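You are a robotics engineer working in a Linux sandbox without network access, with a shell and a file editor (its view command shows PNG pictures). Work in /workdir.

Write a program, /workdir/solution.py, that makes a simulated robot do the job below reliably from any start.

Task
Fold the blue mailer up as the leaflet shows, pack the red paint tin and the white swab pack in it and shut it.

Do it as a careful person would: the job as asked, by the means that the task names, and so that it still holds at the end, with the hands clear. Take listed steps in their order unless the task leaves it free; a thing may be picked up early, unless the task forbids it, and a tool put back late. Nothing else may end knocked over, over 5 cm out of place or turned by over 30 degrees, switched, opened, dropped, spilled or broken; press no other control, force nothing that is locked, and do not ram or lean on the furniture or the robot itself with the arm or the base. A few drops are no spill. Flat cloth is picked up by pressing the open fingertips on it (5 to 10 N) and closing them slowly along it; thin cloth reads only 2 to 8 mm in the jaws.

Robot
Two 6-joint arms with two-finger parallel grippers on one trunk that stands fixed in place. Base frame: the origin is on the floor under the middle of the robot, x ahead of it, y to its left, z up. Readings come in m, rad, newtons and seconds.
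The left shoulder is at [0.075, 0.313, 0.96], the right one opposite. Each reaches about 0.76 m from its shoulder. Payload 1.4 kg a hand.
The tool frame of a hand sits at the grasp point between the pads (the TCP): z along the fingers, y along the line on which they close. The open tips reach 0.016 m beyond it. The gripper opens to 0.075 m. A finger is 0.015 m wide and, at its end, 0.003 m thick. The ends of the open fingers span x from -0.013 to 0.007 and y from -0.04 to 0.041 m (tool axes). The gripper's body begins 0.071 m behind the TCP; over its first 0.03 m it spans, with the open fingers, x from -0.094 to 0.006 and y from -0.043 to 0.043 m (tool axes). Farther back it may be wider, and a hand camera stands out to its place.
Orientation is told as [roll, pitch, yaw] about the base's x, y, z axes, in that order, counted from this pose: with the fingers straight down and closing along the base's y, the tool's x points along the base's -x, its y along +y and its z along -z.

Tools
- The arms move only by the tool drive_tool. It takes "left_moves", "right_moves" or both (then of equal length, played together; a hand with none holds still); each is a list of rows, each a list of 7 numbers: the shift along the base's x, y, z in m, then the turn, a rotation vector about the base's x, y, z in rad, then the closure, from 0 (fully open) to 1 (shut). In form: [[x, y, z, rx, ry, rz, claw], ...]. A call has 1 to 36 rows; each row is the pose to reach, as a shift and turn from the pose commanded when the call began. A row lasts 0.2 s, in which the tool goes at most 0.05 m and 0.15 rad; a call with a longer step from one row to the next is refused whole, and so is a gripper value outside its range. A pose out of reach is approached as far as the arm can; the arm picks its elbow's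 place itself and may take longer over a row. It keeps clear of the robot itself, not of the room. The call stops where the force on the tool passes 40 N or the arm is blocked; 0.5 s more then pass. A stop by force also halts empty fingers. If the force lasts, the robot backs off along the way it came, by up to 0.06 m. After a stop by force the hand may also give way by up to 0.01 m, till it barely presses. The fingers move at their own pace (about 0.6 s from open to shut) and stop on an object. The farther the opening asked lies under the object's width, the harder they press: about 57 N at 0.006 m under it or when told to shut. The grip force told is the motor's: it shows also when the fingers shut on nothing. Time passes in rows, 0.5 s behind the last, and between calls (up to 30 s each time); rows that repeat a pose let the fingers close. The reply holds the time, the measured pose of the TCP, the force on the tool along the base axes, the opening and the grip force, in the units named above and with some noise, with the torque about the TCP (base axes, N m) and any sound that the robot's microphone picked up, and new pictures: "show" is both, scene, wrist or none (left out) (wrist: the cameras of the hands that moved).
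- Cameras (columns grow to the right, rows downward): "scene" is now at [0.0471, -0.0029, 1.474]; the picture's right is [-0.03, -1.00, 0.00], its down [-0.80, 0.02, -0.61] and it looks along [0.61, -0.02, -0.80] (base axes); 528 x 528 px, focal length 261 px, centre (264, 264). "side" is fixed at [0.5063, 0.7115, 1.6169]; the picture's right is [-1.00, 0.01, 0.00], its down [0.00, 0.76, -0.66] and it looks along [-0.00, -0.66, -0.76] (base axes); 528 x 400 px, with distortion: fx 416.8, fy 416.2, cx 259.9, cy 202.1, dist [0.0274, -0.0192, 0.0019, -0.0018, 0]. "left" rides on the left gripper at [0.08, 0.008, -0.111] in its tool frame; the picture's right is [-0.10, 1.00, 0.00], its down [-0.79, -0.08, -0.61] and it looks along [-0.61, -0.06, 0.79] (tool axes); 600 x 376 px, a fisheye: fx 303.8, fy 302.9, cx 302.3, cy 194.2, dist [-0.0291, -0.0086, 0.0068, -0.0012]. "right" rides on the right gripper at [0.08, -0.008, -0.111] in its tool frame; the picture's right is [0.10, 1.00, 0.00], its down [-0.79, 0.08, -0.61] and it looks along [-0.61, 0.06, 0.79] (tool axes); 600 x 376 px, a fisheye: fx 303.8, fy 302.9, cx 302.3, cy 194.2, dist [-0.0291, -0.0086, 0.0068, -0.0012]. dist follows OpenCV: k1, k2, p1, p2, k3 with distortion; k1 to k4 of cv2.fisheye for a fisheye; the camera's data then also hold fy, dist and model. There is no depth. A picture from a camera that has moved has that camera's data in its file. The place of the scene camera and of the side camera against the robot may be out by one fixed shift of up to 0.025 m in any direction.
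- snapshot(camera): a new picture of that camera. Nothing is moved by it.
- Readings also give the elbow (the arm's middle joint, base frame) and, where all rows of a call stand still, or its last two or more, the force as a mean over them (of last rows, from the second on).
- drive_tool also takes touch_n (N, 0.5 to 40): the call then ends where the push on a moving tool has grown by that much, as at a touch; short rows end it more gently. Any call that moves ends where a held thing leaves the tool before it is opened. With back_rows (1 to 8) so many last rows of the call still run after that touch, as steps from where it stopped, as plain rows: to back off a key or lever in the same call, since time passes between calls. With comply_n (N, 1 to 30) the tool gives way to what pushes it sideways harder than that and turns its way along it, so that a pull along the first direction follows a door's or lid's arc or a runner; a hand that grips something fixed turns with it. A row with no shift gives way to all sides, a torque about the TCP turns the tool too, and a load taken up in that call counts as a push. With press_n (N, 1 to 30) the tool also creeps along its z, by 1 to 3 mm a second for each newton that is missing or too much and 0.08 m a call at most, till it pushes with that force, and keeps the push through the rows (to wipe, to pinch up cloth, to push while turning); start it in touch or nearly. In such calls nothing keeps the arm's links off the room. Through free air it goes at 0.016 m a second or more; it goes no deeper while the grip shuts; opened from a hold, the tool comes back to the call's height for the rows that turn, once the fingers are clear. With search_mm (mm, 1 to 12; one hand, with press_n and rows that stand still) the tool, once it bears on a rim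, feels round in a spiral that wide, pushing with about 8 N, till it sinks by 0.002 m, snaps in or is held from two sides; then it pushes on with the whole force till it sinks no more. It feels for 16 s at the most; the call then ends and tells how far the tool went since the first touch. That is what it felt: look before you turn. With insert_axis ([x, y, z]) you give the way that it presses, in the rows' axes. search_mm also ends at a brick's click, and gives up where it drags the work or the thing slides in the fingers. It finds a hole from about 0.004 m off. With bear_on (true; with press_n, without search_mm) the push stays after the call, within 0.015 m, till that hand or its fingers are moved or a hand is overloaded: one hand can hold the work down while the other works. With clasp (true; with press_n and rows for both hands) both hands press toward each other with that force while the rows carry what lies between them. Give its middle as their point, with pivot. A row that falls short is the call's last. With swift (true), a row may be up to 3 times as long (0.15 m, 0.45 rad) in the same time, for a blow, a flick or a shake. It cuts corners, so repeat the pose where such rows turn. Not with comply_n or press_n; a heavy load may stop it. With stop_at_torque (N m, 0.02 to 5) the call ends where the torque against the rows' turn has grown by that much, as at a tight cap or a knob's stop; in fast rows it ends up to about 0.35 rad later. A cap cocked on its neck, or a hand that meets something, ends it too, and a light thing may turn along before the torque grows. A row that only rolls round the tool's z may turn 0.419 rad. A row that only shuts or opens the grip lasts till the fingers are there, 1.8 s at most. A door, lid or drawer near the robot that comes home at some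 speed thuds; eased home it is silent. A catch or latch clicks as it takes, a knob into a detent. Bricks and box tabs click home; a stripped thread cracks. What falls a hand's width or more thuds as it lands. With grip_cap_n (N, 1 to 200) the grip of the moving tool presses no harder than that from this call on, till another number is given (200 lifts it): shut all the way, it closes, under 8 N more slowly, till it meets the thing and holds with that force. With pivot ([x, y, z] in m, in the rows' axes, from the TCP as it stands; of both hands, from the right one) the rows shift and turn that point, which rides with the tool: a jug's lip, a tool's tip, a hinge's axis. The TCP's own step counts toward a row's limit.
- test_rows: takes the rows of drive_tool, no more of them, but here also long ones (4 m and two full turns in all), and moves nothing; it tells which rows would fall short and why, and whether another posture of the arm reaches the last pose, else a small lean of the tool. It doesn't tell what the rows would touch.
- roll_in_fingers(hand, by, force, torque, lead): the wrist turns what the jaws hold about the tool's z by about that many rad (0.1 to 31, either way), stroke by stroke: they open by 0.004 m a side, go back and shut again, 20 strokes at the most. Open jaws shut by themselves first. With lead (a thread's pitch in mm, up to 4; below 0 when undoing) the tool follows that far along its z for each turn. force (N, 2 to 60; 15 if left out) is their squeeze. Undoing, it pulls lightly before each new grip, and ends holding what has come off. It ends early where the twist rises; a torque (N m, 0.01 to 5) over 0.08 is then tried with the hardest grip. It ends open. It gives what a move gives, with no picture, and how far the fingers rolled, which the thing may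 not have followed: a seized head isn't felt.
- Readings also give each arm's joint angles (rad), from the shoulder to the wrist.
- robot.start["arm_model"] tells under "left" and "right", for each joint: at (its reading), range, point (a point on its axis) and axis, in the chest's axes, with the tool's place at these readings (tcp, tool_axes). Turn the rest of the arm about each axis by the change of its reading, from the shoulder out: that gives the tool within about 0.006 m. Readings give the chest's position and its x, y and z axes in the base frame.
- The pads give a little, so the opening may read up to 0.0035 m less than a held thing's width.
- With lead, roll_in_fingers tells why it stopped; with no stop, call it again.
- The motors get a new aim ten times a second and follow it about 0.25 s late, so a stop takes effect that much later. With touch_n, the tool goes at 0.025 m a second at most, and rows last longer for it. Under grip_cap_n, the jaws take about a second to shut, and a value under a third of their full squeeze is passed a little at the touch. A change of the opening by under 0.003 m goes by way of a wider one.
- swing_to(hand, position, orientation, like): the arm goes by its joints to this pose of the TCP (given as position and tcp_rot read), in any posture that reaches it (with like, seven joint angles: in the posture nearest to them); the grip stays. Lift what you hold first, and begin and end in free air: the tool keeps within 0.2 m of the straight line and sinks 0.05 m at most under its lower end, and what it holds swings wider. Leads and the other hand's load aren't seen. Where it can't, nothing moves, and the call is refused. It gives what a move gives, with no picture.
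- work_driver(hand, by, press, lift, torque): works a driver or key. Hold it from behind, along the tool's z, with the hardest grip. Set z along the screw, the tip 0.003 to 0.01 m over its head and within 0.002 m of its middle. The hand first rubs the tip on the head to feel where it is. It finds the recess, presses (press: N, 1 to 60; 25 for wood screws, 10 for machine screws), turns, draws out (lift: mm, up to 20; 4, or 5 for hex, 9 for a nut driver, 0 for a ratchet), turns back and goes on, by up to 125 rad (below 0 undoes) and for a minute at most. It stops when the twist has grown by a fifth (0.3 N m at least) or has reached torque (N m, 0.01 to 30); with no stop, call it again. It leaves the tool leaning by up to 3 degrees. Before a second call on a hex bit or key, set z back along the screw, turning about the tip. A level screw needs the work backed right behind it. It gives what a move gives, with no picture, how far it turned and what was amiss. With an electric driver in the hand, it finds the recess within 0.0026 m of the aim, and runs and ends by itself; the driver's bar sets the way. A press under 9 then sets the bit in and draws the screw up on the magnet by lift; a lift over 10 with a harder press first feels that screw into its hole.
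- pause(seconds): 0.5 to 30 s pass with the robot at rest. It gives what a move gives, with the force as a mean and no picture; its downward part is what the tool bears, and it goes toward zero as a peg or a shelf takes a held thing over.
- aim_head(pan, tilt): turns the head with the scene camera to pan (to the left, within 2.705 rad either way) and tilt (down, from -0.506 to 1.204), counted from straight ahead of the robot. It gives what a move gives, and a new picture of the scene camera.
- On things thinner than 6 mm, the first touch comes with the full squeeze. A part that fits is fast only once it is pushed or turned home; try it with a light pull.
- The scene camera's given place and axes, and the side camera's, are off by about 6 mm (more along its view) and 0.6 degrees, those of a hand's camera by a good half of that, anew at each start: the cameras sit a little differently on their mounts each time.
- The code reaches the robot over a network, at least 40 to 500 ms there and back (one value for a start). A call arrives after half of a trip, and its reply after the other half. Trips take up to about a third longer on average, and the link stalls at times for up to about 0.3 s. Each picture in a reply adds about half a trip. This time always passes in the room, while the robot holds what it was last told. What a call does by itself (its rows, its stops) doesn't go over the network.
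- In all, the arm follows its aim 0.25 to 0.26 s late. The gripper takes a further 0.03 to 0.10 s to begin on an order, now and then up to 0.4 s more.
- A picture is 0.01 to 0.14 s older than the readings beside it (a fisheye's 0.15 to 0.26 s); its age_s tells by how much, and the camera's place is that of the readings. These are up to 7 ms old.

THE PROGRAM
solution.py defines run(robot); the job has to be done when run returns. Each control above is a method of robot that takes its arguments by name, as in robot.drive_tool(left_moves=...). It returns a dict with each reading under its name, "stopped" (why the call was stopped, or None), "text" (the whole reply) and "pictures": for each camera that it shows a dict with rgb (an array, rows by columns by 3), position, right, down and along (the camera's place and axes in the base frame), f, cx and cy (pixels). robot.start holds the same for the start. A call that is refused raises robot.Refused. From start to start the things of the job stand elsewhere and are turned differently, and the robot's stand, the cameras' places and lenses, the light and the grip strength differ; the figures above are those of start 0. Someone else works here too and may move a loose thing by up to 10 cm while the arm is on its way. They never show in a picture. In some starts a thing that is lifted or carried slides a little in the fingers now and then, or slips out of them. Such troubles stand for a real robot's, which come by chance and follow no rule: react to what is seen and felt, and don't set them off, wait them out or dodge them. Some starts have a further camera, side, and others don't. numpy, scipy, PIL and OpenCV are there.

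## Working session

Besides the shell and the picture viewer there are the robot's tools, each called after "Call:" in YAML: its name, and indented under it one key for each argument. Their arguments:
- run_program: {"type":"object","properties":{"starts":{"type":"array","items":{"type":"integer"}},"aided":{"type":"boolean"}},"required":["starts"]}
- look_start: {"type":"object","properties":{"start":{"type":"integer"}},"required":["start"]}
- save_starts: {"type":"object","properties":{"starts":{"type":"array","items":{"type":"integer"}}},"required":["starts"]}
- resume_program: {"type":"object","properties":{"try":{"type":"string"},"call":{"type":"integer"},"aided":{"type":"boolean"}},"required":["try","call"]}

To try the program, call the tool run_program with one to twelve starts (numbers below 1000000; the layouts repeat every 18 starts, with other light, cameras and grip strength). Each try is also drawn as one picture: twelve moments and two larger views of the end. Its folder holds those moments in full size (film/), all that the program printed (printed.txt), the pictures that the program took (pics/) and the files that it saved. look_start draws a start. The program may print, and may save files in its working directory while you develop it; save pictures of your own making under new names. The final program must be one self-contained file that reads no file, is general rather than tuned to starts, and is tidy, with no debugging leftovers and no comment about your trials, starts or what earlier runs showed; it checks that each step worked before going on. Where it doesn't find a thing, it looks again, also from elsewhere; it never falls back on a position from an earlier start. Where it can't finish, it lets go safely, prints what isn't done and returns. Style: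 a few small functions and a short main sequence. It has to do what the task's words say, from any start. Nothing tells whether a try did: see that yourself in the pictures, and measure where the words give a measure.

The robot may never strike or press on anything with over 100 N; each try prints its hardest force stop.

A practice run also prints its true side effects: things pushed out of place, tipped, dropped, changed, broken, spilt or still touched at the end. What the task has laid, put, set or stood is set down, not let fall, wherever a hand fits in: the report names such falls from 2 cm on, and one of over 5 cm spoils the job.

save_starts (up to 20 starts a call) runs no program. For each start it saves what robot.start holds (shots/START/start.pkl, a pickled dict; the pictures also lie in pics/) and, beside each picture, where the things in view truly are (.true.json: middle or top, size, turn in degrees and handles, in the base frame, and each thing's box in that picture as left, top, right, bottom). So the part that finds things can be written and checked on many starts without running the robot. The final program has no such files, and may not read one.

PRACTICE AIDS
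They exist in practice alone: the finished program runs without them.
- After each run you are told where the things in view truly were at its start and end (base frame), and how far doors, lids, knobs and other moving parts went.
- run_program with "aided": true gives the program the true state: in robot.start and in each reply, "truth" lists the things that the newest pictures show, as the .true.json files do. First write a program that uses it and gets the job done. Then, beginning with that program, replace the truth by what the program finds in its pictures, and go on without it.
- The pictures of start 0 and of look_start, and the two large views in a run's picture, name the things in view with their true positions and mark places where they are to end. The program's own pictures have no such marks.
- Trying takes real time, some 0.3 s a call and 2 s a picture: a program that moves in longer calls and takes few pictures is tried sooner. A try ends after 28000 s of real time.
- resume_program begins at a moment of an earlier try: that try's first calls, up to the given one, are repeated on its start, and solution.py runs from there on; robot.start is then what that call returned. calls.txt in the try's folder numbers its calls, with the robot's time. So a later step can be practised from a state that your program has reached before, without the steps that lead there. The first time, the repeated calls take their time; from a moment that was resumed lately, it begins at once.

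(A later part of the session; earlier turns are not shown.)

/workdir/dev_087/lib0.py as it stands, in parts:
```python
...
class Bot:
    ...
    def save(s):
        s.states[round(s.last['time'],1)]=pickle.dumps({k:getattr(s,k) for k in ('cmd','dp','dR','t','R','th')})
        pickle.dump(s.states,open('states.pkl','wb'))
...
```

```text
truly, at the start (base frame, m): blue mailer middle [0.393, 0.061, 0.741], turned -81.0 degrees; red paint tin middle [0.438, 0.381, 0.749], turned 3.0 degrees; blue mailer inside top [0.397, 0.062, 0.743], turned -81.0 degrees; white swab pack middle [0.311, -0.238, 0.75], turned 136.0 degrees; blue mailer right front ear middle [0.322, -0.072, 0.741], turned to -0.0 degrees (shut 90.0, open 0.0); blue mailer left outer wall middle [0.373, 0.191, 0.741], turned to -0.0 degrees (shut 90.0, open 0.0); blue mailer left wall top middle [0.368, 0.226, 0.741], turned to 0.0 degrees (shut 90.0, open 0.0); blue mailer left front ear middle [0.285, 0.168, 0.741], turned to -0.0 degrees (shut 90.0, open 0.0); blue mailer left inner wall middle [0.362, 0.261, 0.741], turned to 0.0 degrees (shut 90.0, open 0.0); blue mailer right outer wall middle [0.412, -0.068, 0.741], turned to -0.0 degrees (shut 90.0, open 0.0); blue mailer right wall top middle [0.418, -0.104, 0.741], turned to 0.0 degrees (shut 90.0, open 0.0); blue mailer right inner wall middle [0.423, -0.139, 0.741], turned to 0.0 degrees (shut 90.0, open 0.0); blue mailer left back ear middle [0.464, 0.194, 0.741], turned to 0.0 degrees (shut 90.0, open 0.0); blue mailer front wall middle [0.302, 0.048, 0.741], turned to 0.0 degrees (shut 90.0, open 0.0); blue mailer back wall middle [0.483, 0.075, 0.741], turned to -0.0 degrees (shut 90.0, open 0.0); blue mailer right back ear middle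 [0.5, -0.045, 0.741], turned to 0.0 degrees (shut 90.0, open 0.0)
truly, at the end (base frame, m): blue mailer middle [0.346, -0.004, 0.741], turned -95.0 degrees; red paint tin middle [0.346, 0.002, 0.752], turned -95.0 degrees; blue mailer inside top [0.35, -0.004, 0.743], turned -95.0 degrees; white swab pack middle [0.349, -0.007, 0.772], turned -94.0 degrees; blue mailer left wall top middle [0.354, 0.091, 0.807], turned to 83.7 degrees (shut 90.0, open 0.0); blue mailer left back ear middle [0.388, 0.088, 0.774], turned to 89.5 degrees (shut 90.0, open 0.0); blue mailer right back ear middle [0.373, -0.101, 0.774], turned to 89.5 degrees (shut 90.0, open 0.0); blue mailer right wall top middle [0.339, -0.099, 0.807], turned to 88.0 degrees (shut 90.0, open 0.0); blue mailer left outer wall middle [0.354, 0.095, 0.774], turned to 89.6 degrees (shut 90.0, open 0.0); blue mailer left lid wing middle [0.359, 0.083, 0.78], turned to 89.1 degrees (shut 90.0, open 0.0); blue mailer left inner wall middle [0.353, 0.087, 0.775], turned to 95.6 degrees (shut 90.0, open 0.0); blue mailer right outer wall middle [0.338, -0.102, 0.774], turned to 89.5 degrees (shut 90.0, open 0.0); blue mailer right lid wing middle [0.346, -0.091, 0.78], turned to 89.8 degrees (shut 90.0, open 0.0); blue mailer right inner wall middle [0.339, -0.095, 0.775], turned to 91.4 degrees (shut 90.0, open 0.0); blue mailer left front ear middle [0.318, 0.094, 0.775], turned to 89.5 degrees (shut 90.0, open 0.0); blue mailer right front ear middle [0.303, -0.096, 0.775], turned to 89.5 degrees (shut 90.0, open 0.0)
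truly, parts that move: blue mailer right front ear turns from 90 (shut) to 0 (open) degrees: -0 at the start, -0 to 170.8 on the way, 89.5 at the end; blue mailer left outer wall turns from 90 (shut) to 0 (open) degrees: -0 at the start, -0.1 to 90.4 on the way, 89.6 at the end; blue mailer left wall top turns from 90 (shut) to 0 (open) degrees: 0 at the start, 0 to 89.5 on the way, 83.7 at the end; blue mailer left front ear turns from 90 (shut) to 0 (open) degrees: -0 at the start, -0 to 163.4 on the way, 89.5 at the end; blue mailer left inner wall turns from 90 (shut) to 0 (open) degrees: 0 at the start, 0 to 111.6 on the way, 95.6 at the end; blue mailer right outer wall turns from 90 (shut) to 0 (open) degrees: -0 at the start, -0 to 90.4 on the way, 89.5 at the end; blue mailer right wall top turns from 90 (shut) to 0 (open) degrees: 0 at the start, -0.1 to 89.9 on the way, 88 at the end; blue mailer right inner wall turns from 90 (shut) to 0 (open) degrees: 0 at the start, -0.1 to 111.1 on the way, 91.4 at the end
Not yet: a hand was stopped
Not yet: a hand was stopped
Not yet: the back wall is not raised

start 82: the program ran to its end; ended at 567 s after 278 calls; force stops 0; side effects: none; picture: runs/088_start82/film.png
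truly, at the start (base frame, m): blue mailer middle [0.344, -0.004, 0.741], turned -76.0 degrees; red paint tin middle [0.382, 0.308, 0.749], turned 156.0 degrees; blue mailer inside top [0.348, -0.003, 0.743], turned -76.0 degrees; white swab pack middle [0.27, -0.332, 0.75], turned -10.0 degrees; blue mailer right wall top middle [0.385, -0.166, 0.741], turned to 0.0 degrees (shut 90.0, open 0.0); blue mailer right inner wall middle [0.394, -0.2, 0.741], turned to 0.0 degrees (shut 90.0, open 0.0); blue mailer left wall top middle [0.303, 0.157, 0.741], turned to 0.0 degrees (shut 90.0, open 0.0); blue mailer left back ear middle [0.402, 0.135, 0.741], turned to 0.0 degrees (shut 90.0, open 0.0); blue mailer left inner wall middle [0.294, 0.192, 0.741], turned to 0.0 degrees (shut 90.0, open 0.0); blue mailer right outer wall middle [0.376, -0.131, 0.741], turned to -0.0 degrees (shut 90.0, open 0.0); blue mailer left outer wall middle [0.312, 0.123, 0.741], turned to -0.0 degrees (shut 90.0, open 0.0); blue mailer right front ear middle [0.287, -0.144, 0.741], turned to -0.0 degrees (shut 90.0, open 0.0); blue mailer right back ear middle [0.461, -0.1, 0.741], turned to 0.0 degrees (shut 90.0, open 0.0); blue mailer left lid wing middle [0.493, 0.148, 0.741], turned to 0.0 degrees (shut 90.0, open 0.0); blue mailer left front ear middle [0.227, 0.091, 0.741], turned to -0.0 degrees (shut 90.0, open 0.0); blue mailer back wall middle [0.433, 0.018, 0.741], turned to -0.0 degrees (shut 90.0, open 0.0)
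truly, at the end (base frame, m): blue mailer middle [0.322, -0.001, 0.741], turned -92.0 degrees; red paint tin middle [0.321, 0.007, 0.752], turned 88.0 degrees; blue mailer inside top [0.326, -0.001, 0.743], turned -92.0 degrees; white swab pack middle [0.32, -0.002, 0.772], turned 88.0 degrees; blue mailer right back ear middle [0.352, -0.097, 0.774], turned to 89.5 degrees (shut 90.0, open 0.0); blue mailer left wall top middle [0.325, 0.095, 0.807], turned to 86.4 degrees (shut 90.0, open 0.0); blue mailer left back ear middle [0.36, 0.093, 0.774], turned to 89.5 degrees (shut 90.0, open 0.0); blue mailer right wall top middle [0.318, -0.096, 0.807], turned to 88.1 degrees (shut 90.0, open 0.0); blue mailer left outer wall middle [0.326, 0.098, 0.774], turned to 89.5 degrees (shut 90.0, open 0.0); blue mailer right outer wall middle [0.318, -0.099, 0.774], turned to 89.5 degrees (shut 90.0, open 0.0); blue mailer right lid wing middle [0.324, -0.088, 0.78], turned to 89.1 degrees (shut 90.0, open 0.0); blue mailer left lid wing middle [0.331, 0.086, 0.78], turned to 89.1 degrees (shut 90.0, open 0.0); blue mailer left inner wall middle [0.325, 0.091, 0.775], turned to 93.0 degrees (shut 90.0, open 0.0); blue mailer right inner wall middle [0.318, -0.092, 0.775], turned to 91.3 degrees (shut 90.0, open 0.0); blue mailer left front ear middle [0.289, 0.096, 0.775], turned to 89.5 degrees (shut 90.0, open 0.0); blue mailer right front ear middle [0.282, -0.094, 0.775], turned to 89.5 degrees (shut 90.0, open 0.0)
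truly, parts that move: blue mailer right wall top turns from 90 (shut) to 0 (open) degrees: 0 at the start, 0 to 89.6 on the way, 88.1 at the end; blue mailer right inner wall turns from 90 (shut) to 0 (open) degrees: 0 at the start, 0 to 110.9 on the way, 91.3 at the end; blue mailer left wall top turns from 90 (shut) to 0 (open) degrees: 0 at the start, 0 to 92.2 on the way, 86.4 at the end; blue mailer left back ear turns from 90 (shut) to 0 (open) degrees: 0 at the start, -4.9 to 171.9 on the way, 89.5 at the end; blue mailer left inner wall turns from 90 (shut) to 0 (open) degrees: 0 at the start, 0 to 106.7 on the way, 93 at the end; blue mailer right outer wall turns from 90 (shut) to 0 (open) degrees: -0 at the start, -0 to 90.4 on the way, 89.5 at the end; blue mailer left outer wall turns from 90 (shut) to 0 (open) degrees: -0 at the start, -0.1 to 90.4 on the way, 89.5 at the end; blue mailer right front ear turns from 90 (shut) to 0 (open) degrees: -0 at the start, -0 to 168.5 on the way, 89.5 at the end

start 48: the program ran to its end; ended at 586 s after 288 calls; force stops 0; side effects: none; picture: runs/088_start48/film.png
truly, at the start (base frame, m): blue mailer middle [0.438, -0.028, 0.741], turned -88.0 degrees; red paint tin middle [0.34, 0.253, 0.749], turned -107.0 degrees; blue mailer inside top [0.442, -0.028, 0.743], turned -88.0 degrees; white swab pack middle [0.574, -0.423, 0.75], turned -169.0 degrees; blue mailer left front ear middle [0.344, 0.09, 0.741], turned to -0.0 degrees (shut 90.0, open 0.0); blue mailer right front ear middle [0.352, -0.153, 0.741], turned to -0.0 degrees (shut 90.0, open 0.0); blue mailer right wall top middle [0.444, -0.195, 0.741], turned to 0.0 degrees (shut 90.0, open 0.0); blue mailer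 right outer wall middle [0.443, -0.159, 0.741], turned to -0.0 degrees (shut 90.0, open 0.0); blue mailer right inner wall middle [0.445, -0.23, 0.741], turned to 0.0 degrees (shut 90.0, open 0.0); blue mailer left outer wall middle [0.434, 0.102, 0.741], turned to -0.0 degrees (shut 90.0, open 0.0); blue mailer left wall top middle [0.433, 0.138, 0.741], turned to 0.0 degrees (shut 90.0, open 0.0); blue mailer front wall middle [0.347, -0.032, 0.741], turned to 0.0 degrees (shut 90.0, open 0.0); blue mailer left inner wall middle [0.431, 0.174, 0.741], turned to 0.0 degrees (shut 90.0, open 0.0); blue mailer right back ear middle [0.533, -0.147, 0.741], turned to 0.0 degrees (shut 90.0, open 0.0); blue mailer left back ear middle [0.524, 0.096, 0.741], turned to 0.0 degrees (shut 90.0, open 0.0); blue mailer back wall middle [0.53, -0.025, 0.741], turned to -0.0 degrees (shut 90.0, open 0.0)
truly, at the end (base frame, m): blue mailer middle [0.342, -0.001, 0.741], turned -91.0 degrees; red paint tin middle [0.341, 0.004, 0.752], turned 89.0 degrees; blue mailer inside top [0.346, -0.001, 0.743], turned -91.0 degrees; white swab pack middle [0.344, -0.008, 0.772], turned -91.0 degrees; blue mailer right back ear middle [0.375, -0.097, 0.774], turned to 89.5 degrees (shut 90.0, open 0.0); blue mailer left back ear middle [0.379, 0.093, 0.774], turned to 89.5 degrees (shut 90.0, open 0.0); blue mailer left wall top middle [0.344, 0.094, 0.807], turned to 85.9 degrees (shut 90.0, open 0.0); blue mailer right wall top middle [0.34, -0.097, 0.807], turned to 87.6 degrees (shut 90.0, open 0.0); blue mailer left outer wall middle [0.344, 0.097, 0.774], turned to 89.5 degrees (shut 90.0, open 0.0); blue mailer right outer wall middle [0.34, -0.1, 0.774], turned to 89.5 degrees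 (shut 90.0, open 0.0); blue mailer right lid wing middle [0.347, -0.089, 0.78], turned to 89.1 degrees (shut 90.0, open 0.0); blue mailer left lid wing middle [0.351, 0.086, 0.78], turned to 89.1 degrees (shut 90.0, open 0.0); blue mailer left inner wall middle [0.344, 0.09, 0.775], turned to 93.4 degrees (shut 90.0, open 0.0); blue mailer right inner wall middle [0.34, -0.093, 0.775], turned to 91.8 degrees (shut 90.0, open 0.0); blue mailer left front ear middle [0.308, 0.095, 0.775], turned to 89.5 degrees (shut 90.0, open 0.0); blue mailer right front ear middle [0.304, -0.096, 0.775], turned to 89.5 degrees (shut 90.0, open 0.0)
truly, parts that move: blue mailer left front ear turns from 90 (shut) to 0 (open) degrees: -0 at the start, -0 to 163.3 on the way, 89.5 at the end; blue mailer right front ear turns from 90 (shut) to 0 (open) degrees: -0 at the start, -0 to 171.9 on the way, 89.5 at the end; blue mailer right wall top turns from 90 (shut) to 0 (open) degrees: 0 at the start, 0 to 90.3 on the way, 87.6 at the end; blue mailer right outer wall turns from 90 (shut) to 0 (open) degrees: -0 at the start, -0 to 90.5 on the way, 89.5 at the end; blue mailer right inner wall turns from 90 (shut) to 0 (open) degrees: 0 at the start, 0 to 110.3 on the way, 91.8 at the end; blue mailer left outer wall turns from 90 (shut) to 0 (open) degrees: -0 at the start, -0.1 to 90.4 on the way, 89.5 at the end; blue mailer left wall top turns from 90 (shut) to 0 (open) degrees: 0 at the start, 0 to 90.8 on the way, 85.9 at the end; blue mailer front wall turns from 90 (shut) to 0 (open) degrees: 0 at the start, 0 to 88.5 on the way, 83.9 at the end

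start 67: the program ran to its end; ended at 600 s after 298 calls; force stops 0; side effects: none; picture: runs/088_start67/film.png
truly, at the start (base frame, m): blue mailer middle [0.439, -0.055, 0.741], turned -84.0 degrees; red paint tin middle [0.586, 0.311, 0.749], turned -91.0 degrees; blue mailer inside top [0.443, -0.055, 0.743], turned -84.0 degrees; white swab pack middle [0.619, -0.37, 0.75], turned -122.0 degrees; measuring jug middle [0.67, 0.65, 0.982], turned 100.0 degrees; sponge middle [0.55, 0.81, 0.926]; blue mailer right inner wall middle [0.459, -0.256, 0.741], turned to 0.0 degrees (shut 90.0, open 0.0); top sink unit drawer middle [0.597, 0.781, 0.787], slid to 0.0 (shut 0.0, open 0.475); blue mailer left inner wall middle [0.418, 0.146, 0.741], turned to 0.0 degrees (shut 90.0, open 0.0); blue mailer right wall top middle [0.455, -0.221, 0.741], turned to 0.0 degrees (shut 90.0, open 0.0); blue mailer right front ear middle [0.361, -0.185, 0.741], turned to -0.0 degrees (shut 90.0, open 0.0); blue mailer left wall top middle [0.422, 0.111, 0.741], turned to 0.0 degrees (shut 90.0, open 0.0); blue mailer right outer wall middle [0.452, -0.186, 0.741], turned to -0.0 degrees (shut 90.0, open 0.0)
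truly, at the end (base frame, m): blue mailer middle [0.337, -0.002, 0.741], turned -95.0 degrees; red paint tin middle [0.337, 0.003, 0.752], turned 87.0 degrees; blue mailer inside top [0.341, -0.003, 0.743], turned -95.0 degrees; white swab pack middle [0.339, -0.007, 0.772], turned -95.0 degrees; blue mailer left wall top middle [0.345, 0.093, 0.807], turned to 87.2 degrees (shut 90.0, open 0.0); blue mailer left back ear middle [0.38, 0.089, 0.774], turned to 89.5 degrees (shut 90.0, open 0.0); blue mailer right back ear middle [0.363, -0.1, 0.774], turned to 89.5 degrees (shut 90.0, open 0.0); blue mailer right wall top middle [0.328, -0.097, 0.807], turned to 87.9 degrees (shut 90.0, open 0.0); blue mailer left outer wall middle [0.346, 0.096, 0.774], turned to 89.5 degrees (shut 90.0, open 0.0); blue mailer left lid wing middle [0.351, 0.084, 0.78], turned to 89.1 degrees (shut 90.0, open 0.0); blue mailer left inner wall middle [0.345, 0.089, 0.775], turned to 92.1 degrees (shut 90.0, open 0.0); blue mailer right outer wall middle [0.328, -0.101, 0.774], turned to 89.5 degrees (shut 90.0, open 0.0); blue mailer right lid wing middle [0.336, -0.09, 0.78], turned to 89.1 degrees (shut 90.0, open 0.0); blue mailer right inner wall middle [0.329, -0.093, 0.775], turned to 91.5 degrees (shut 90.0, open 0.0); blue mailer left front ear middle [0.309, 0.096, 0.775], turned to 89.5 degrees (shut 90.0, open 0.0); blue mailer right front ear middle [0.292, -0.094, 0.775], turned to 89.5 degrees (shut 90.0, open 0.0)
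truly, parts that move: blue mailer right inner wall turns from 90 (shut) to 0 (open) degrees: 0 at the start, -0.1 to 110.9 on the way, 91.5 at the end; top sink unit drawer slides from 0 (shut) to 475 (open) mm: 0 at the start, 0 to 0 on the way, 0 at the end; blue mailer left inner wall turns from 90 (shut) to 0 (open) degrees: 0 at the start, 0 to 111.3 on the way, 92.1 at the end; blue mailer right wall top turns from 90 (shut) to 0 (open) degrees: 0 at the start, 0 to 89.7 on the way, 87.9 at the end; blue mailer right front ear turns from 90 (shut) to 0 (open) degrees: -0 at the start, -0 to 171 on the way, 89.5 at the end; blue mailer left wall top turns from 90 (shut) to 0 (open) degrees: 0 at the start, 0 to 90.8 on the way, 87.2 at the end; blue mailer right outer wall turns from 90 (shut) to 0 (open) degrees: -0 at the start, -0 to 90.7 on the way, 89.5 at the end; blue mailer left outer wall turns from 90 (shut) to 0 (open) degrees: -0 at the start, -0.1 to 90.4 on the way, 89.5 at the end

start 86: the program ran to its end; ended at 672 s after 318 calls; force stops 0; side effects: none; picture: runs/088_start86/film.png
truly, at the start (base frame, m): blue mailer middle [0.465, -0.042, 0.741], turned -116.0 degrees; red paint tin middle [0.669, 0.195, 0.749], turned 139.0 degrees; blue mailer inside top [0.469, -0.044, 0.743], turned -116.0 degrees; white swab pack middle [0.633, -0.44, 0.75], turned -149.0 degrees; blue mailer right inner wall middle [0.377, -0.224, 0.741], turned to 0.0 degrees (shut 90.0, open 0.0); blue mailer left front ear middle [0.437, 0.106, 0.741], turned to -0.0 degrees (shut 90.0, open 0.0); blue mailer right wall top middle [0.392, -0.192, 0.741], turned to 0.0 degrees (shut 90.0, open 0.0); blue mailer right outer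 wall middle [0.408, -0.16, 0.741], turned to -0.0 degrees (shut 90.0, open 0.0); blue mailer left inner wall middle [0.553, 0.14, 0.741], turned to 0.0 degrees (shut 90.0, open 0.0)
truly, at the end (base frame, m): blue mailer middle [0.363, -0.003, 0.741], turned -95.0 degrees; red paint tin middle [0.366, 0.003, 0.752], turned 85.0 degrees; blue mailer inside top [0.367, -0.003, 0.743], turned -95.0 degrees; white swab pack middle [0.364, -0.014, 0.772], turned -96.0 degrees; blue mailer left wall top middle [0.371, 0.092, 0.807], turned to 84.8 degrees (shut 90.0, open 0.0); blue mailer left back ear middle [0.406, 0.089, 0.774], turned to 89.5 degrees (shut 90.0, open 0.0); blue mailer right back ear middle [0.388, -0.101, 0.774], turned to 89.5 degrees (shut 90.0, open 0.0); blue mailer right wall top middle [0.354, -0.098, 0.807], turned to 88.6 degrees (shut 90.0, open 0.0); blue mailer left outer wall middle [0.372, 0.095, 0.774], turned to 89.5 degrees (shut 90.0, open 0.0); blue mailer left lid wing middle [0.377, 0.084, 0.78], turned to 89.1 degrees (shut 90.0, open 0.0); blue mailer left inner wall middle [0.371, 0.088, 0.775], turned to 94.6 degrees (shut 90.0, open 0.0); blue mailer right outer wall middle [0.353, -0.101, 0.774], turned to 89.5 degrees (shut 90.0, open 0.0); blue mailer right lid wing middle [0.361, -0.09, 0.78], turned to 89.4 degrees (shut 90.0, open 0.0); blue mailer right inner wall middle [0.354, -0.094, 0.775], turned to 90.8 degrees (shut 90.0, open 0.0); blue mailer left front ear middle [0.335, 0.095, 0.775], turned to 89.5 degrees (shut 90.0, open 0.0); blue mailer right front ear middle [0.318, -0.094, 0.775], turned to 89.5 degrees (shut 90.0, open 0.0)
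truly, parts that move: blue mailer right inner wall turns from 90 (shut) to 0 (open) degrees: 0 at the start, 0 to 106.6 on the way, 90.8 at the end; blue mailer left front ear turns from 90 (shut) to 0 (open) degrees: -0 at the start, -1.8 to 159.7 on the way, 89.5 at the end; blue mailer right wall top turns from 90 (shut) to 0 (open) degrees: 0 at the start, -0.1 to 93.2 on the way, 88.6 at the end; blue mailer right outer wall turns from 90 (shut) to 0 (open) degrees: -0 at the start, -0.6 to 90.4 on the way, 89.5 at the end; blue mailer left inner wall turns from 90 (shut) to 0 (open) degrees: 0 at the start, 0 to 111.2 on the way, 94.6 at the end; blue mailer right back ear turns from 90 (shut) to 0 (open) degrees: 0 at the start, -3.7 to 169.2 on the way, 89.5 at the end; blue mailer right front ear turns from 90 (shut) to 0 (open) degrees: -0 at the start, -2.3 to 166 on the way, 89.5 at the end; blue mailer left wall top turns from 90 (shut) to 0 (open) degrees: 0 at the start, 0 to 92.2 on the way, 84.8 at the end
Not yet: the lid's wing is not raised

start 87: the program ran to its end; ended at 210 s after 111 calls; force stops 0; side effects: none; picture: runs/088_start87/film.png
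truly, at the start (base frame, m): blue mailer middle [0.284, -0.054, 0.741], turned -54.0 degrees; red paint tin middle [0.442, 0.273, 0.749], turned -134.0 degrees; blue mailer inside top [0.288, -0.052, 0.743], turned -54.0 degrees; white swab pack middle [0.258, -0.412, 0.75], turned -158.0 degrees; blue mailer right outer wall middle [0.361, -0.16, 0.741], turned to -0.0 degrees (shut 90.0, open 0.0); blue mailer right wall top middle [0.382, -0.19, 0.741], turned to 0.0 degrees (shut 90.0, open 0.0); blue mailer right front ear middle [0.282, -0.205, 0.741], turned to -0.0 degrees (shut 90.0, open 0.0); blue mailer right inner wall middle [0.403, -0.218, 0.741], turned to 0.0 degrees (shut 90.0, open 0.0); blue mailer right back ear middle [0.428, -0.1, 0.741], turned to 0.0 degrees (shut 90.0, open 0.0); blue mailer front wall middle [0.21, -0.108, 0.741], turned to 0.0 degrees (shut 90.0, open 0.0); blue mailer left back ear middle [0.286, 0.097, 0.741], turned to 0.0 degrees (shut 90.0, open 0.0); blue mailer left outer wall middle [0.207, 0.052, 0.741], turned to -0.0 degrees (shut 90.0, open 0.0); blue mailer left wall top middle [0.186, 0.081, 0.741], turned to 0.0 degrees (shut 90.0, open 0.0); blue mailer back wall middle [0.359, -0.001, 0.741], turned to -0.0 degrees (shut 90.0, open 0.0); blue mailer left inner wall middle [0.166, 0.109, 0.741], turned to 0.0 degrees (shut 90.0, open 0.0); blue mailer left lid wing middle [0.367, 0.142, 0.741], turned to 0.0 degrees (shut 90.0, open 0.0)
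truly, at the end (base frame, m): blue mailer middle [0.284, -0.058, 0.741], turned -85.0 degrees; red paint tin middle [0.408, 0.263, 0.749], turned 179.0 degrees; blue mailer inside top [0.288, -0.057, 0.743], turned -85.0 degrees; white swab pack middle [0.401, -0.366, 0.75], turned 180.0 degrees; blue mailer left inner wall middle [0.266, 0.143, 0.742], turned to -0.0 degrees (shut 90.0, open 0.0); blue mailer right inner wall middle [0.303, -0.259, 0.742], turned to -0.0 degrees (shut 90.0, open 0.0); blue mailer left wall top middle [0.269, 0.108, 0.742], turned to 1.0 degrees (shut 90.0, open 0.0); blue mailer right wall top middle [0.3, -0.224, 0.742], turned to -0.0 degrees (shut 90.0, open 0.0); blue mailer left outer wall middle [0.272, 0.073, 0.741], turned to -0.0 degrees (shut 90.0, open 0.0); blue mailer right outer wall middle [0.296, -0.188, 0.742], turned to 0.0 degrees (shut 90.0, open 0.0); blue mailer right back ear middle [0.379, -0.171, 0.76], turned to 0.3 degrees (shut 90.0, open 0.0); blue mailer left back ear middle [0.357, 0.071, 0.76], turned to 0.1 degrees (shut 90.0, open 0.0); blue mailer left front ear middle [0.183, 0.055, 0.742], turned to 1.2 degrees (shut 90.0, open 0.0); blue mailer right front ear middle [0.206, -0.187, 0.742], turned to 0.2 degrees (shut 90.0, open 0.0); blue mailer right lid wing middle [0.443, -0.151, 0.825], turned to 31.9 degrees (shut 90.0, open 0.0); blue mailer left lid wing middle [0.431, 0.067, 0.815], turned to 0.3 degrees (shut 90.0, open 0.0)
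truly, parts that move: blue mailer right outer wall turns from 90 (shut) to 0 (open) degrees: -0 at the start, -0 to 0.1 on the way, 0 at the end; blue mailer right wall top turns from 90 (shut) to 0 (open) degrees: 0 at the start, 0 to 0 on the way, -0 at the end; blue mailer right front ear turns from 90 (shut) to 0 (open) degrees: -0 at the start, -0 to 0.2 on the way, 0.2 at the end; blue mailer right inner wall turns from 90 (shut) to 0 (open) degrees: 0 at the start, 0 to 0 on the way, -0 at the end; blue mailer right back ear turns from 90 (shut) to 0 (open) degrees: 0 at the start, 0 to 0.3 on the way, 0.3 at the end; blue mailer front wall turns from 90 (shut) to 0 (open) degrees: 0 at the start, 0 to 0.2 on the way, 0.2 at the end; blue mailer left back ear turns from 90 (shut) to 0 (open) degrees: 0 at the start, 0 to 0.6 on the way, 0.1 at the end; blue mailer left outer wall turns from 90 (shut) to 0 (open) degrees: -0 at the start, -0.1 to 1.3 on the way, -0 at the end
Not yet: a hand was stopped
Not yet: a hand was stopped
Not yet: a hand was stopped
Not yet: a hand was stopped
Stopped: the back wall is not raised
Not done: the back wall is not raised; the front wall is not raised; the right ears are not folded in; the left ears are not folded in; the left side wall is not locked; the right side wall is not locked; the box is not ready for packing; the tin is not packed; the swab pack is not packed; the lid's right wing is not folded; the lid's left wing is not folded; the tuck flap is not folded; the lid is not shut

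start 95: the program ran to its end; ended at 580 s after 294 calls; force stops 2, the hardest at 43 N; side effects: none; picture: runs/088_start95/film.png
truly, at the start (base frame, m): blue mailer middle [0.426, -0.192, 0.741], turned -102.0 degrees; red paint tin middle [0.59, 0.192, 0.749], turned -26.0 degrees; blue mailer inside top [0.43, -0.193, 0.743], turned -102.0 degrees; white swab pack middle [0.512, -0.47, 0.75], turned -49.0 degrees; blue mailer right inner wall middle [0.383, -0.39, 0.741], turned to 0.0 degrees (shut 90.0, open 0.0); blue mailer right wall top middle [0.391, -0.355, 0.741], turned to 0.0 degrees (shut 90.0, open 0.0); blue mailer right front ear middle [0.312, -0.291, 0.741], turned to -0.0 degrees (shut 90.0, open 0.0); blue mailer right outer wall middle [0.398, -0.32, 0.741], turned to -0.0 degrees (shut 90.0, open 0.0); measuring jug middle [0.67, 0.55, 0.982], turned 100.0 degrees; sponge middle [0.55, 0.71, 0.926]; blue mailer right back ear middle [0.488, -0.33, 0.741], turned to 0.0 degrees (shut 90.0, open 0.0); top sink unit drawer middle [0.597, 0.681, 0.787], slid to 0.0 (shut 0.0, open 0.475)
truly, at the end (base frame, m): blue mailer middle [0.325, -0.056, 0.741], turned -90.0 degrees; red paint tin middle [0.326, -0.051, 0.752], turned -91.0 degrees; blue mailer inside top [0.329, -0.056, 0.743], turned -90.0 degrees; white swab pack middle [0.317, -0.058, 0.772], turned 90.0 degrees; blue mailer right back ear middle [0.36, -0.151, 0.775], turned to 89.5 degrees (shut 90.0, open 0.0); blue mailer right wall top middle [0.325, -0.151, 0.807], turned to 87.4 degrees (shut 90.0, open 0.0); blue mailer left back ear middle [0.361, 0.039, 0.775], turned to 89.5 degrees (shut 90.0, open 0.0); blue mailer left wall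 top middle [0.326, 0.039, 0.807], turned to 88.3 degrees (shut 90.0, open 0.0); blue mailer right outer wall middle [0.325, -0.155, 0.774], turned to 89.5 degrees (shut 90.0, open 0.0); blue mailer right lid wing middle [0.333, -0.143, 0.78], turned to 89.1 degrees (shut 90.0, open 0.0); blue mailer right inner wall middle [0.325, -0.147, 0.775], turned to 91.9 degrees (shut 90.0, open 0.0); blue mailer left outer wall middle [0.326, 0.043, 0.774], turned to 89.5 degrees (shut 90.0, open 0.0); blue mailer left lid wing middle [0.333, 0.031, 0.78], turned to 89.1 degrees (shut 90.0, open 0.0); blue mailer left inner wall middle [0.326, 0.035, 0.775], turned to 91.0 degrees (shut 90.0, open 0.0); blue mailer right front ear middle [0.289, -0.151, 0.775], turned to 89.5 degrees (shut 90.0, open 0.0); blue mailer left front ear middle [0.29, 0.039, 0.775], turned to 89.5 degrees (shut 90.0, open 0.0)
truly, parts that move: blue mailer right inner wall turns from 90 (shut) to 0 (open) degrees: 0 at the start, 0 to 110.2 on the way, 91.9 at the end; blue mailer right wall top turns from 90 (shut) to 0 (open) degrees: 0 at the start, 0 to 90.1 on the way, 87.4 at the end; blue mailer right front ear turns from 90 (shut) to 0 (open) degrees: -0 at the start, -2.2 to 169.9 on the way, 89.5 at the end; blue mailer right outer wall turns from 90 (shut) to 0 (open) degrees: -0 at the start, -0 to 90.6 on the way, 89.5 at the end; blue mailer right back ear turns from 90 (shut) to 0 (open) degrees: 0 at the start, -4 to 169.6 on the way, 89.5 at the end; top sink unit drawer slides from 0 (shut) to 475 (open) mm: 0 at the start, 0 to 0 on the way, 0 at the end; blue mailer left inner wall turns from 90 (shut) to 0 (open) degrees: 0 at the start, 0 to 111 on the way, 91 at the end;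 blue mailer left front ear turns from 90 (shut) to 0 (open) degrees: -0 at the start, -2.2 to 162.7 on the way, 89.5 at the end
Not yet: the lid's right wing is not folded

start 88: the program ran to its end; ended at 616 s after 281 calls; force stops 0; side effects: none; picture: runs/088_start88/film.png
truly, at the start (base frame, m): blue mailer middle [0.321, -0.111, 0.741], turned -84.0 degrees; red paint tin middle [0.44, 0.133, 0.749], turned 76.0 degrees; blue mailer inside top [0.325, -0.11, 0.743], turned -84.0 degrees; white swab pack middle [0.331, -0.417, 0.75], turned -56.0 degrees; blue mailer left outer wall middle [0.307, 0.019, 0.741], turned to -0.0 degrees (shut 90.0, open 0.0); blue mailer left front ear middle [0.219, 0.0, 0.741], turned to -0.0 degrees (shut 90.0, open 0.0); blue mailer left wall top middle [0.304, 0.055, 0.741], turned to 0.0 degrees (shut 90.0, open 0.0); blue mailer left inner wall middle [0.3, 0.09, 0.741], turned to 0.0 degrees (shut 90.0, open 0.0); blue mailer left back ear middle [0.398, 0.019, 0.741], turned to 0.0 degrees (shut 90.0, open 0.0); blue mailer front wall middle [0.231, -0.12, 0.741], turned to 0.0 degrees (shut 90.0, open 0.0); blue mailer right front ear middle [0.244, -0.241, 0.741], turned to -0.0 degrees (shut 90.0, open 0.0); blue mailer right wall top middle [0.339, -0.277, 0.741], turned to 0.0 degrees (shut 90.0, open 0.0); blue mailer right outer wall middle [0.335, -0.241, 0.741], turned to -0.0 degrees (shut 90.0, open 0.0); blue mailer right inner wall middle [0.343, -0.312, 0.741], turned to 0.0 degrees (shut 90.0, open 0.0); blue mailer back wall middle [0.412, -0.101, 0.741], turned to -0.0 degrees (shut 90.0, open 0.0); blue mailer right back ear middle [0.424, -0.222, 0.741], turned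 to 0.0 degrees (shut 90.0, open 0.0)
truly, at the end (base frame, m): blue mailer middle [0.328, -0.07, 0.741], turned -92.0 degrees; red paint tin middle [0.328, -0.065, 0.752], turned -92.0 degrees; blue mailer inside top [0.332, -0.07, 0.743], turned -92.0 degrees; white swab pack middle [0.327, -0.074, 0.772], turned 88.0 degrees; blue mailer right back ear middle [0.36, -0.166, 0.775], turned to 89.5 degrees (shut 90.0, open 0.0); blue mailer right wall top middle [0.325, -0.165, 0.807], turned to 88.2 degrees (shut 90.0, open 0.0); blue mailer left back ear middle [0.366, 0.024, 0.775], turned to 89.5 degrees (shut 90.0, open 0.0); blue mailer left wall top middle [0.331, 0.025, 0.807], turned to 85.9 degrees (shut 90.0, open 0.0); blue mailer right outer wall middle [0.325, -0.169, 0.774], turned to 89.5 degrees (shut 90.0, open 0.0); blue mailer right lid wing middle [0.333, -0.157, 0.78], turned to 90.1 degrees (shut 90.0, open 0.0); blue mailer left outer wall middle [0.331, 0.028, 0.774], turned to 89.5 degrees (shut 90.0, open 0.0); blue mailer right inner wall middle [0.325, -0.162, 0.775], turned to 91.2 degrees (shut 90.0, open 0.0); blue mailer left lid wing middle [0.338, 0.017, 0.78], turned to 89.1 degrees (shut 90.0, open 0.0); blue mailer left inner wall middle [0.331, 0.021, 0.775], turned to 93.5 degrees (shut 90.0, open 0.0); blue mailer right front ear middle [0.289, -0.164, 0.775], turned to 89.5 degrees (shut 90.0, open 0.0); blue mailer left front ear middle [0.295, 0.026, 0.775], turned to 89.5 degrees (shut 90.0, open 0.0)
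truly, parts that move: blue mailer left outer wall turns from 90 (shut) to 0 (open) degrees: -0 at the start, -0.2 to 90.4 on the way, 89.5 at the end; blue mailer left front ear turns from 90 (shut) to 0 (open) degrees: -0 at the start, -0 to 162 on the way, 89.5 at the end; blue mailer left wall top turns from 90 (shut) to 0 (open) degrees: 0 at the start, 0 to 95.1 on the way, 85.9 at the end; blue mailer left inner wall turns from 90 (shut) to 0 (open) degrees: 0 at the start, 0 to 112.3 on the way, 93.5 at the end; blue mailer left back ear turns from 90 (shut) to 0 (open) degrees: 0 at the start, -5.3 to 172 on the way, 89.5 at the end; blue mailer front wall turns from 90 (shut) to 0 (open) degrees: 0 at the start, 0 to 89.9 on the way, 84 at the end; blue mailer right front ear turns from 90 (shut) to 0 (open) degrees: -0 at the start, -0 to 170.2 on the way, 89.5 at the end; blue mailer right wall top turns from 90 (shut) to 0 (open) degrees: 0 at the start, 0 to 89.8 on the way, 88.2 at the end

start 80: the program ran to its end; ended at 627 s after 274 calls; force stops 0; side effects: none; picture: runs/088_start80/film.png
truly, at the start (base frame, m): blue mailer middle [0.309, 0.053, 0.741], turned -67.0 degrees; red paint tin middle [0.378, 0.376, 0.749], turned 141.0 degrees; blue mailer inside top [0.313, 0.054, 0.743], turned -67.0 degrees; white swab pack middle [0.307, -0.279, 0.75], turned 136.0 degrees; blue mailer right outer wall middle [0.361, -0.068, 0.741], turned to -0.0 degrees (shut 90.0, open 0.0); blue mailer right front ear middle [0.274, -0.094, 0.741], turned to -0.0 degrees (shut 90.0, open 0.0); blue mailer left back ear middle [0.344, 0.2, 0.741], turned to 0.0 degrees (shut 90.0, open 0.0); blue mailer right wall top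 middle [0.375, -0.1, 0.741], turned to 0.0 degrees (shut 90.0, open 0.0); blue mailer left wall top middle [0.243, 0.206, 0.741], turned to 0.0 degrees (shut 90.0, open 0.0); blue mailer right inner wall middle [0.389, -0.133, 0.741], turned to 0.0 degrees (shut 90.0, open 0.0); blue mailer left inner wall middle [0.229, 0.238, 0.741], turned to 0.0 degrees (shut 90.0, open 0.0); blue mailer left outer wall middle [0.257, 0.173, 0.741], turned to -0.0 degrees (shut 90.0, open 0.0); blue mailer left lid wing middle [0.432, 0.227, 0.741], turned to 0.0 degrees (shut 90.0, open 0.0); blue mailer right back ear middle [0.44, -0.023, 0.741], turned to 0.0 degrees (shut 90.0, open 0.0); blue mailer front wall middle [0.225, 0.017, 0.741], turned to 0.0 degrees (shut 90.0, open 0.0); blue mailer back wall middle [0.393, 0.089, 0.741], turned to -0.0 degrees (shut 90.0, open 0.0)
truly, at the end (base frame, m): blue mailer middle [0.342, -0.003, 0.741], turned -92.0 degrees; red paint tin middle [0.341, 0.003, 0.752], turned 88.0 degrees; blue mailer inside top [0.346, -0.003, 0.743], turned -92.0 degrees; white swab pack middle [0.339, -0.008, 0.772], turned -92.0 degrees; blue mailer left wall top middle [0.346, 0.092, 0.807], turned to 85.3 degrees (shut 90.0, open 0.0); blue mailer left back ear middle [0.38, 0.09, 0.774], turned to 89.5 degrees (shut 90.0, open 0.0); blue mailer right wall top middle [0.338, -0.098, 0.807], turned to 87.4 degrees (shut 90.0, open 0.0); blue mailer left outer wall middle [0.346, 0.095, 0.774], turned to 89.6 degrees (shut 90.0, open 0.0); blue mailer right outer wall middle [0.338, -0.102, 0.774], turned to 89.5 degrees (shut 90.0, open 0.0); blue mailer left lid wing middle [0.35, 0.083, 0.78], turned to 90.5 degrees (shut 90.0, open 0.0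); blue mailer left inner wall middle [0.346, 0.088, 0.775], turned to 94.0 degrees (shut 90.0, open 0.0); blue mailer right lid wing middle [0.343, -0.091, 0.78], turned to 89.5 degrees (shut 90.0, open 0.0); blue mailer right inner wall middle [0.339, -0.095, 0.775], turned to 91.9 degrees (shut 90.0, open 0.0); blue mailer left front ear middle [0.31, 0.093, 0.775], turned to 89.5 degrees (shut 90.0, open 0.0); blue mailer right front ear middle [0.302, -0.097, 0.775], turned to 89.6 degrees (shut 90.0, open 0.0); blue mailer back wall middle [0.402, -0.006, 0.774], turned to 87.9 degrees (shut 90.0, open 0.0)
truly, parts that move: blue mailer right outer wall turns from 90 (shut) to 0 (open) degrees: -0 at the start, -0 to 90.5 on the way, 89.5 at the end; blue mailer right front ear turns from 90 (shut) to 0 (open) degrees: -0 at the start, -0 to 170.4 on the way, 89.6 at the end; blue mailer left back ear turns from 90 (shut) to 0 (open) degrees: 0 at the start, -5 to 172 on the way, 89.5 at the end; blue mailer right wall top turns from 90 (shut) to 0 (open) degrees: 0 at the start, 0 to 89.7 on the way, 87.4 at the end; blue mailer left wall top turns from 90 (shut) to 0 (open) degrees: 0 at the start, 0 to 88.4 on the way, 85.3 at the end; blue mailer right inner wall turns from 90 (shut) to 0 (open) degrees: 0 at the start, 0 to 110.6 on the way, 91.9 at the end; blue mailer left inner wall turns from 90 (shut) to 0 (open) degrees: 0 at the start, 0 to 110.5 on the way, 94 at the end; blue mailer left outer wall turns from 90 (shut) to 0 (open) degrees: -0 at the start, -0.1 to 90.4 on the way, 89.6 at the end
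```

```bash
cd /workdir && cp solution.py sol_088.py && cp -r dev dev_088 && python3 - <<'EOF'
import glob
from PIL import Image, ImageDraw
ds=sorted(glob.glob('runs/088_start*'))
W,H=450,282
im=Image.new('RGB',(W*4,H*6))
for i,d in enumerate(ds):
    for j,c in enumerate(('left','right')):
        f=sorted(glob.glob(f'{d}/pics/*_{c}.png'))[-1]
        p=Image.open(f).convert('RGB').resize((W,H)); ImageDraw.Draw(p).text((4,4),d[-7:]+' '+f.split('/')[-1],fill=(255,0,0))
        im.paste(p,(((i%2)*2+j)*W,(i//2)*H))
im.save('/tmp/m088.png')
EOF
for d in runs/088_start*; do echo $d $(grep -c -i click $d/calls.txt) $(grep -c -i thud $d/calls.txt); done; head -5 runs/088_start87/calls.txt | cut -c1-300; grep -n -i "stop\|block" runs/088_start87/calls.txt | cut -c1-400; grep -n -i "stop\|block" runs/088_start42/calls.txt | cut -c1-400;  grep -n -i "stop\|block" runs/088_start95/calls.txt | cut -c1-400
```

```text
runs/088_start38 0 0
runs/088_start42 0 0
runs/088_start48 0 0
runs/088_start54 0 0
runs/088_start67 0 0
runs/088_start80 0 0
runs/088_start82 0 0
runs/088_start86 0 0
runs/088_start87 0 0
runs/088_start88 0 0
runs/088_start95 0 0
runs/088_start99 0 0
1 0.1 s snapshot
2 2.0 s drive_tool
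3 3.5 s drive_tool
4 3.6 s snapshot
5 3.7 s snapshot
```

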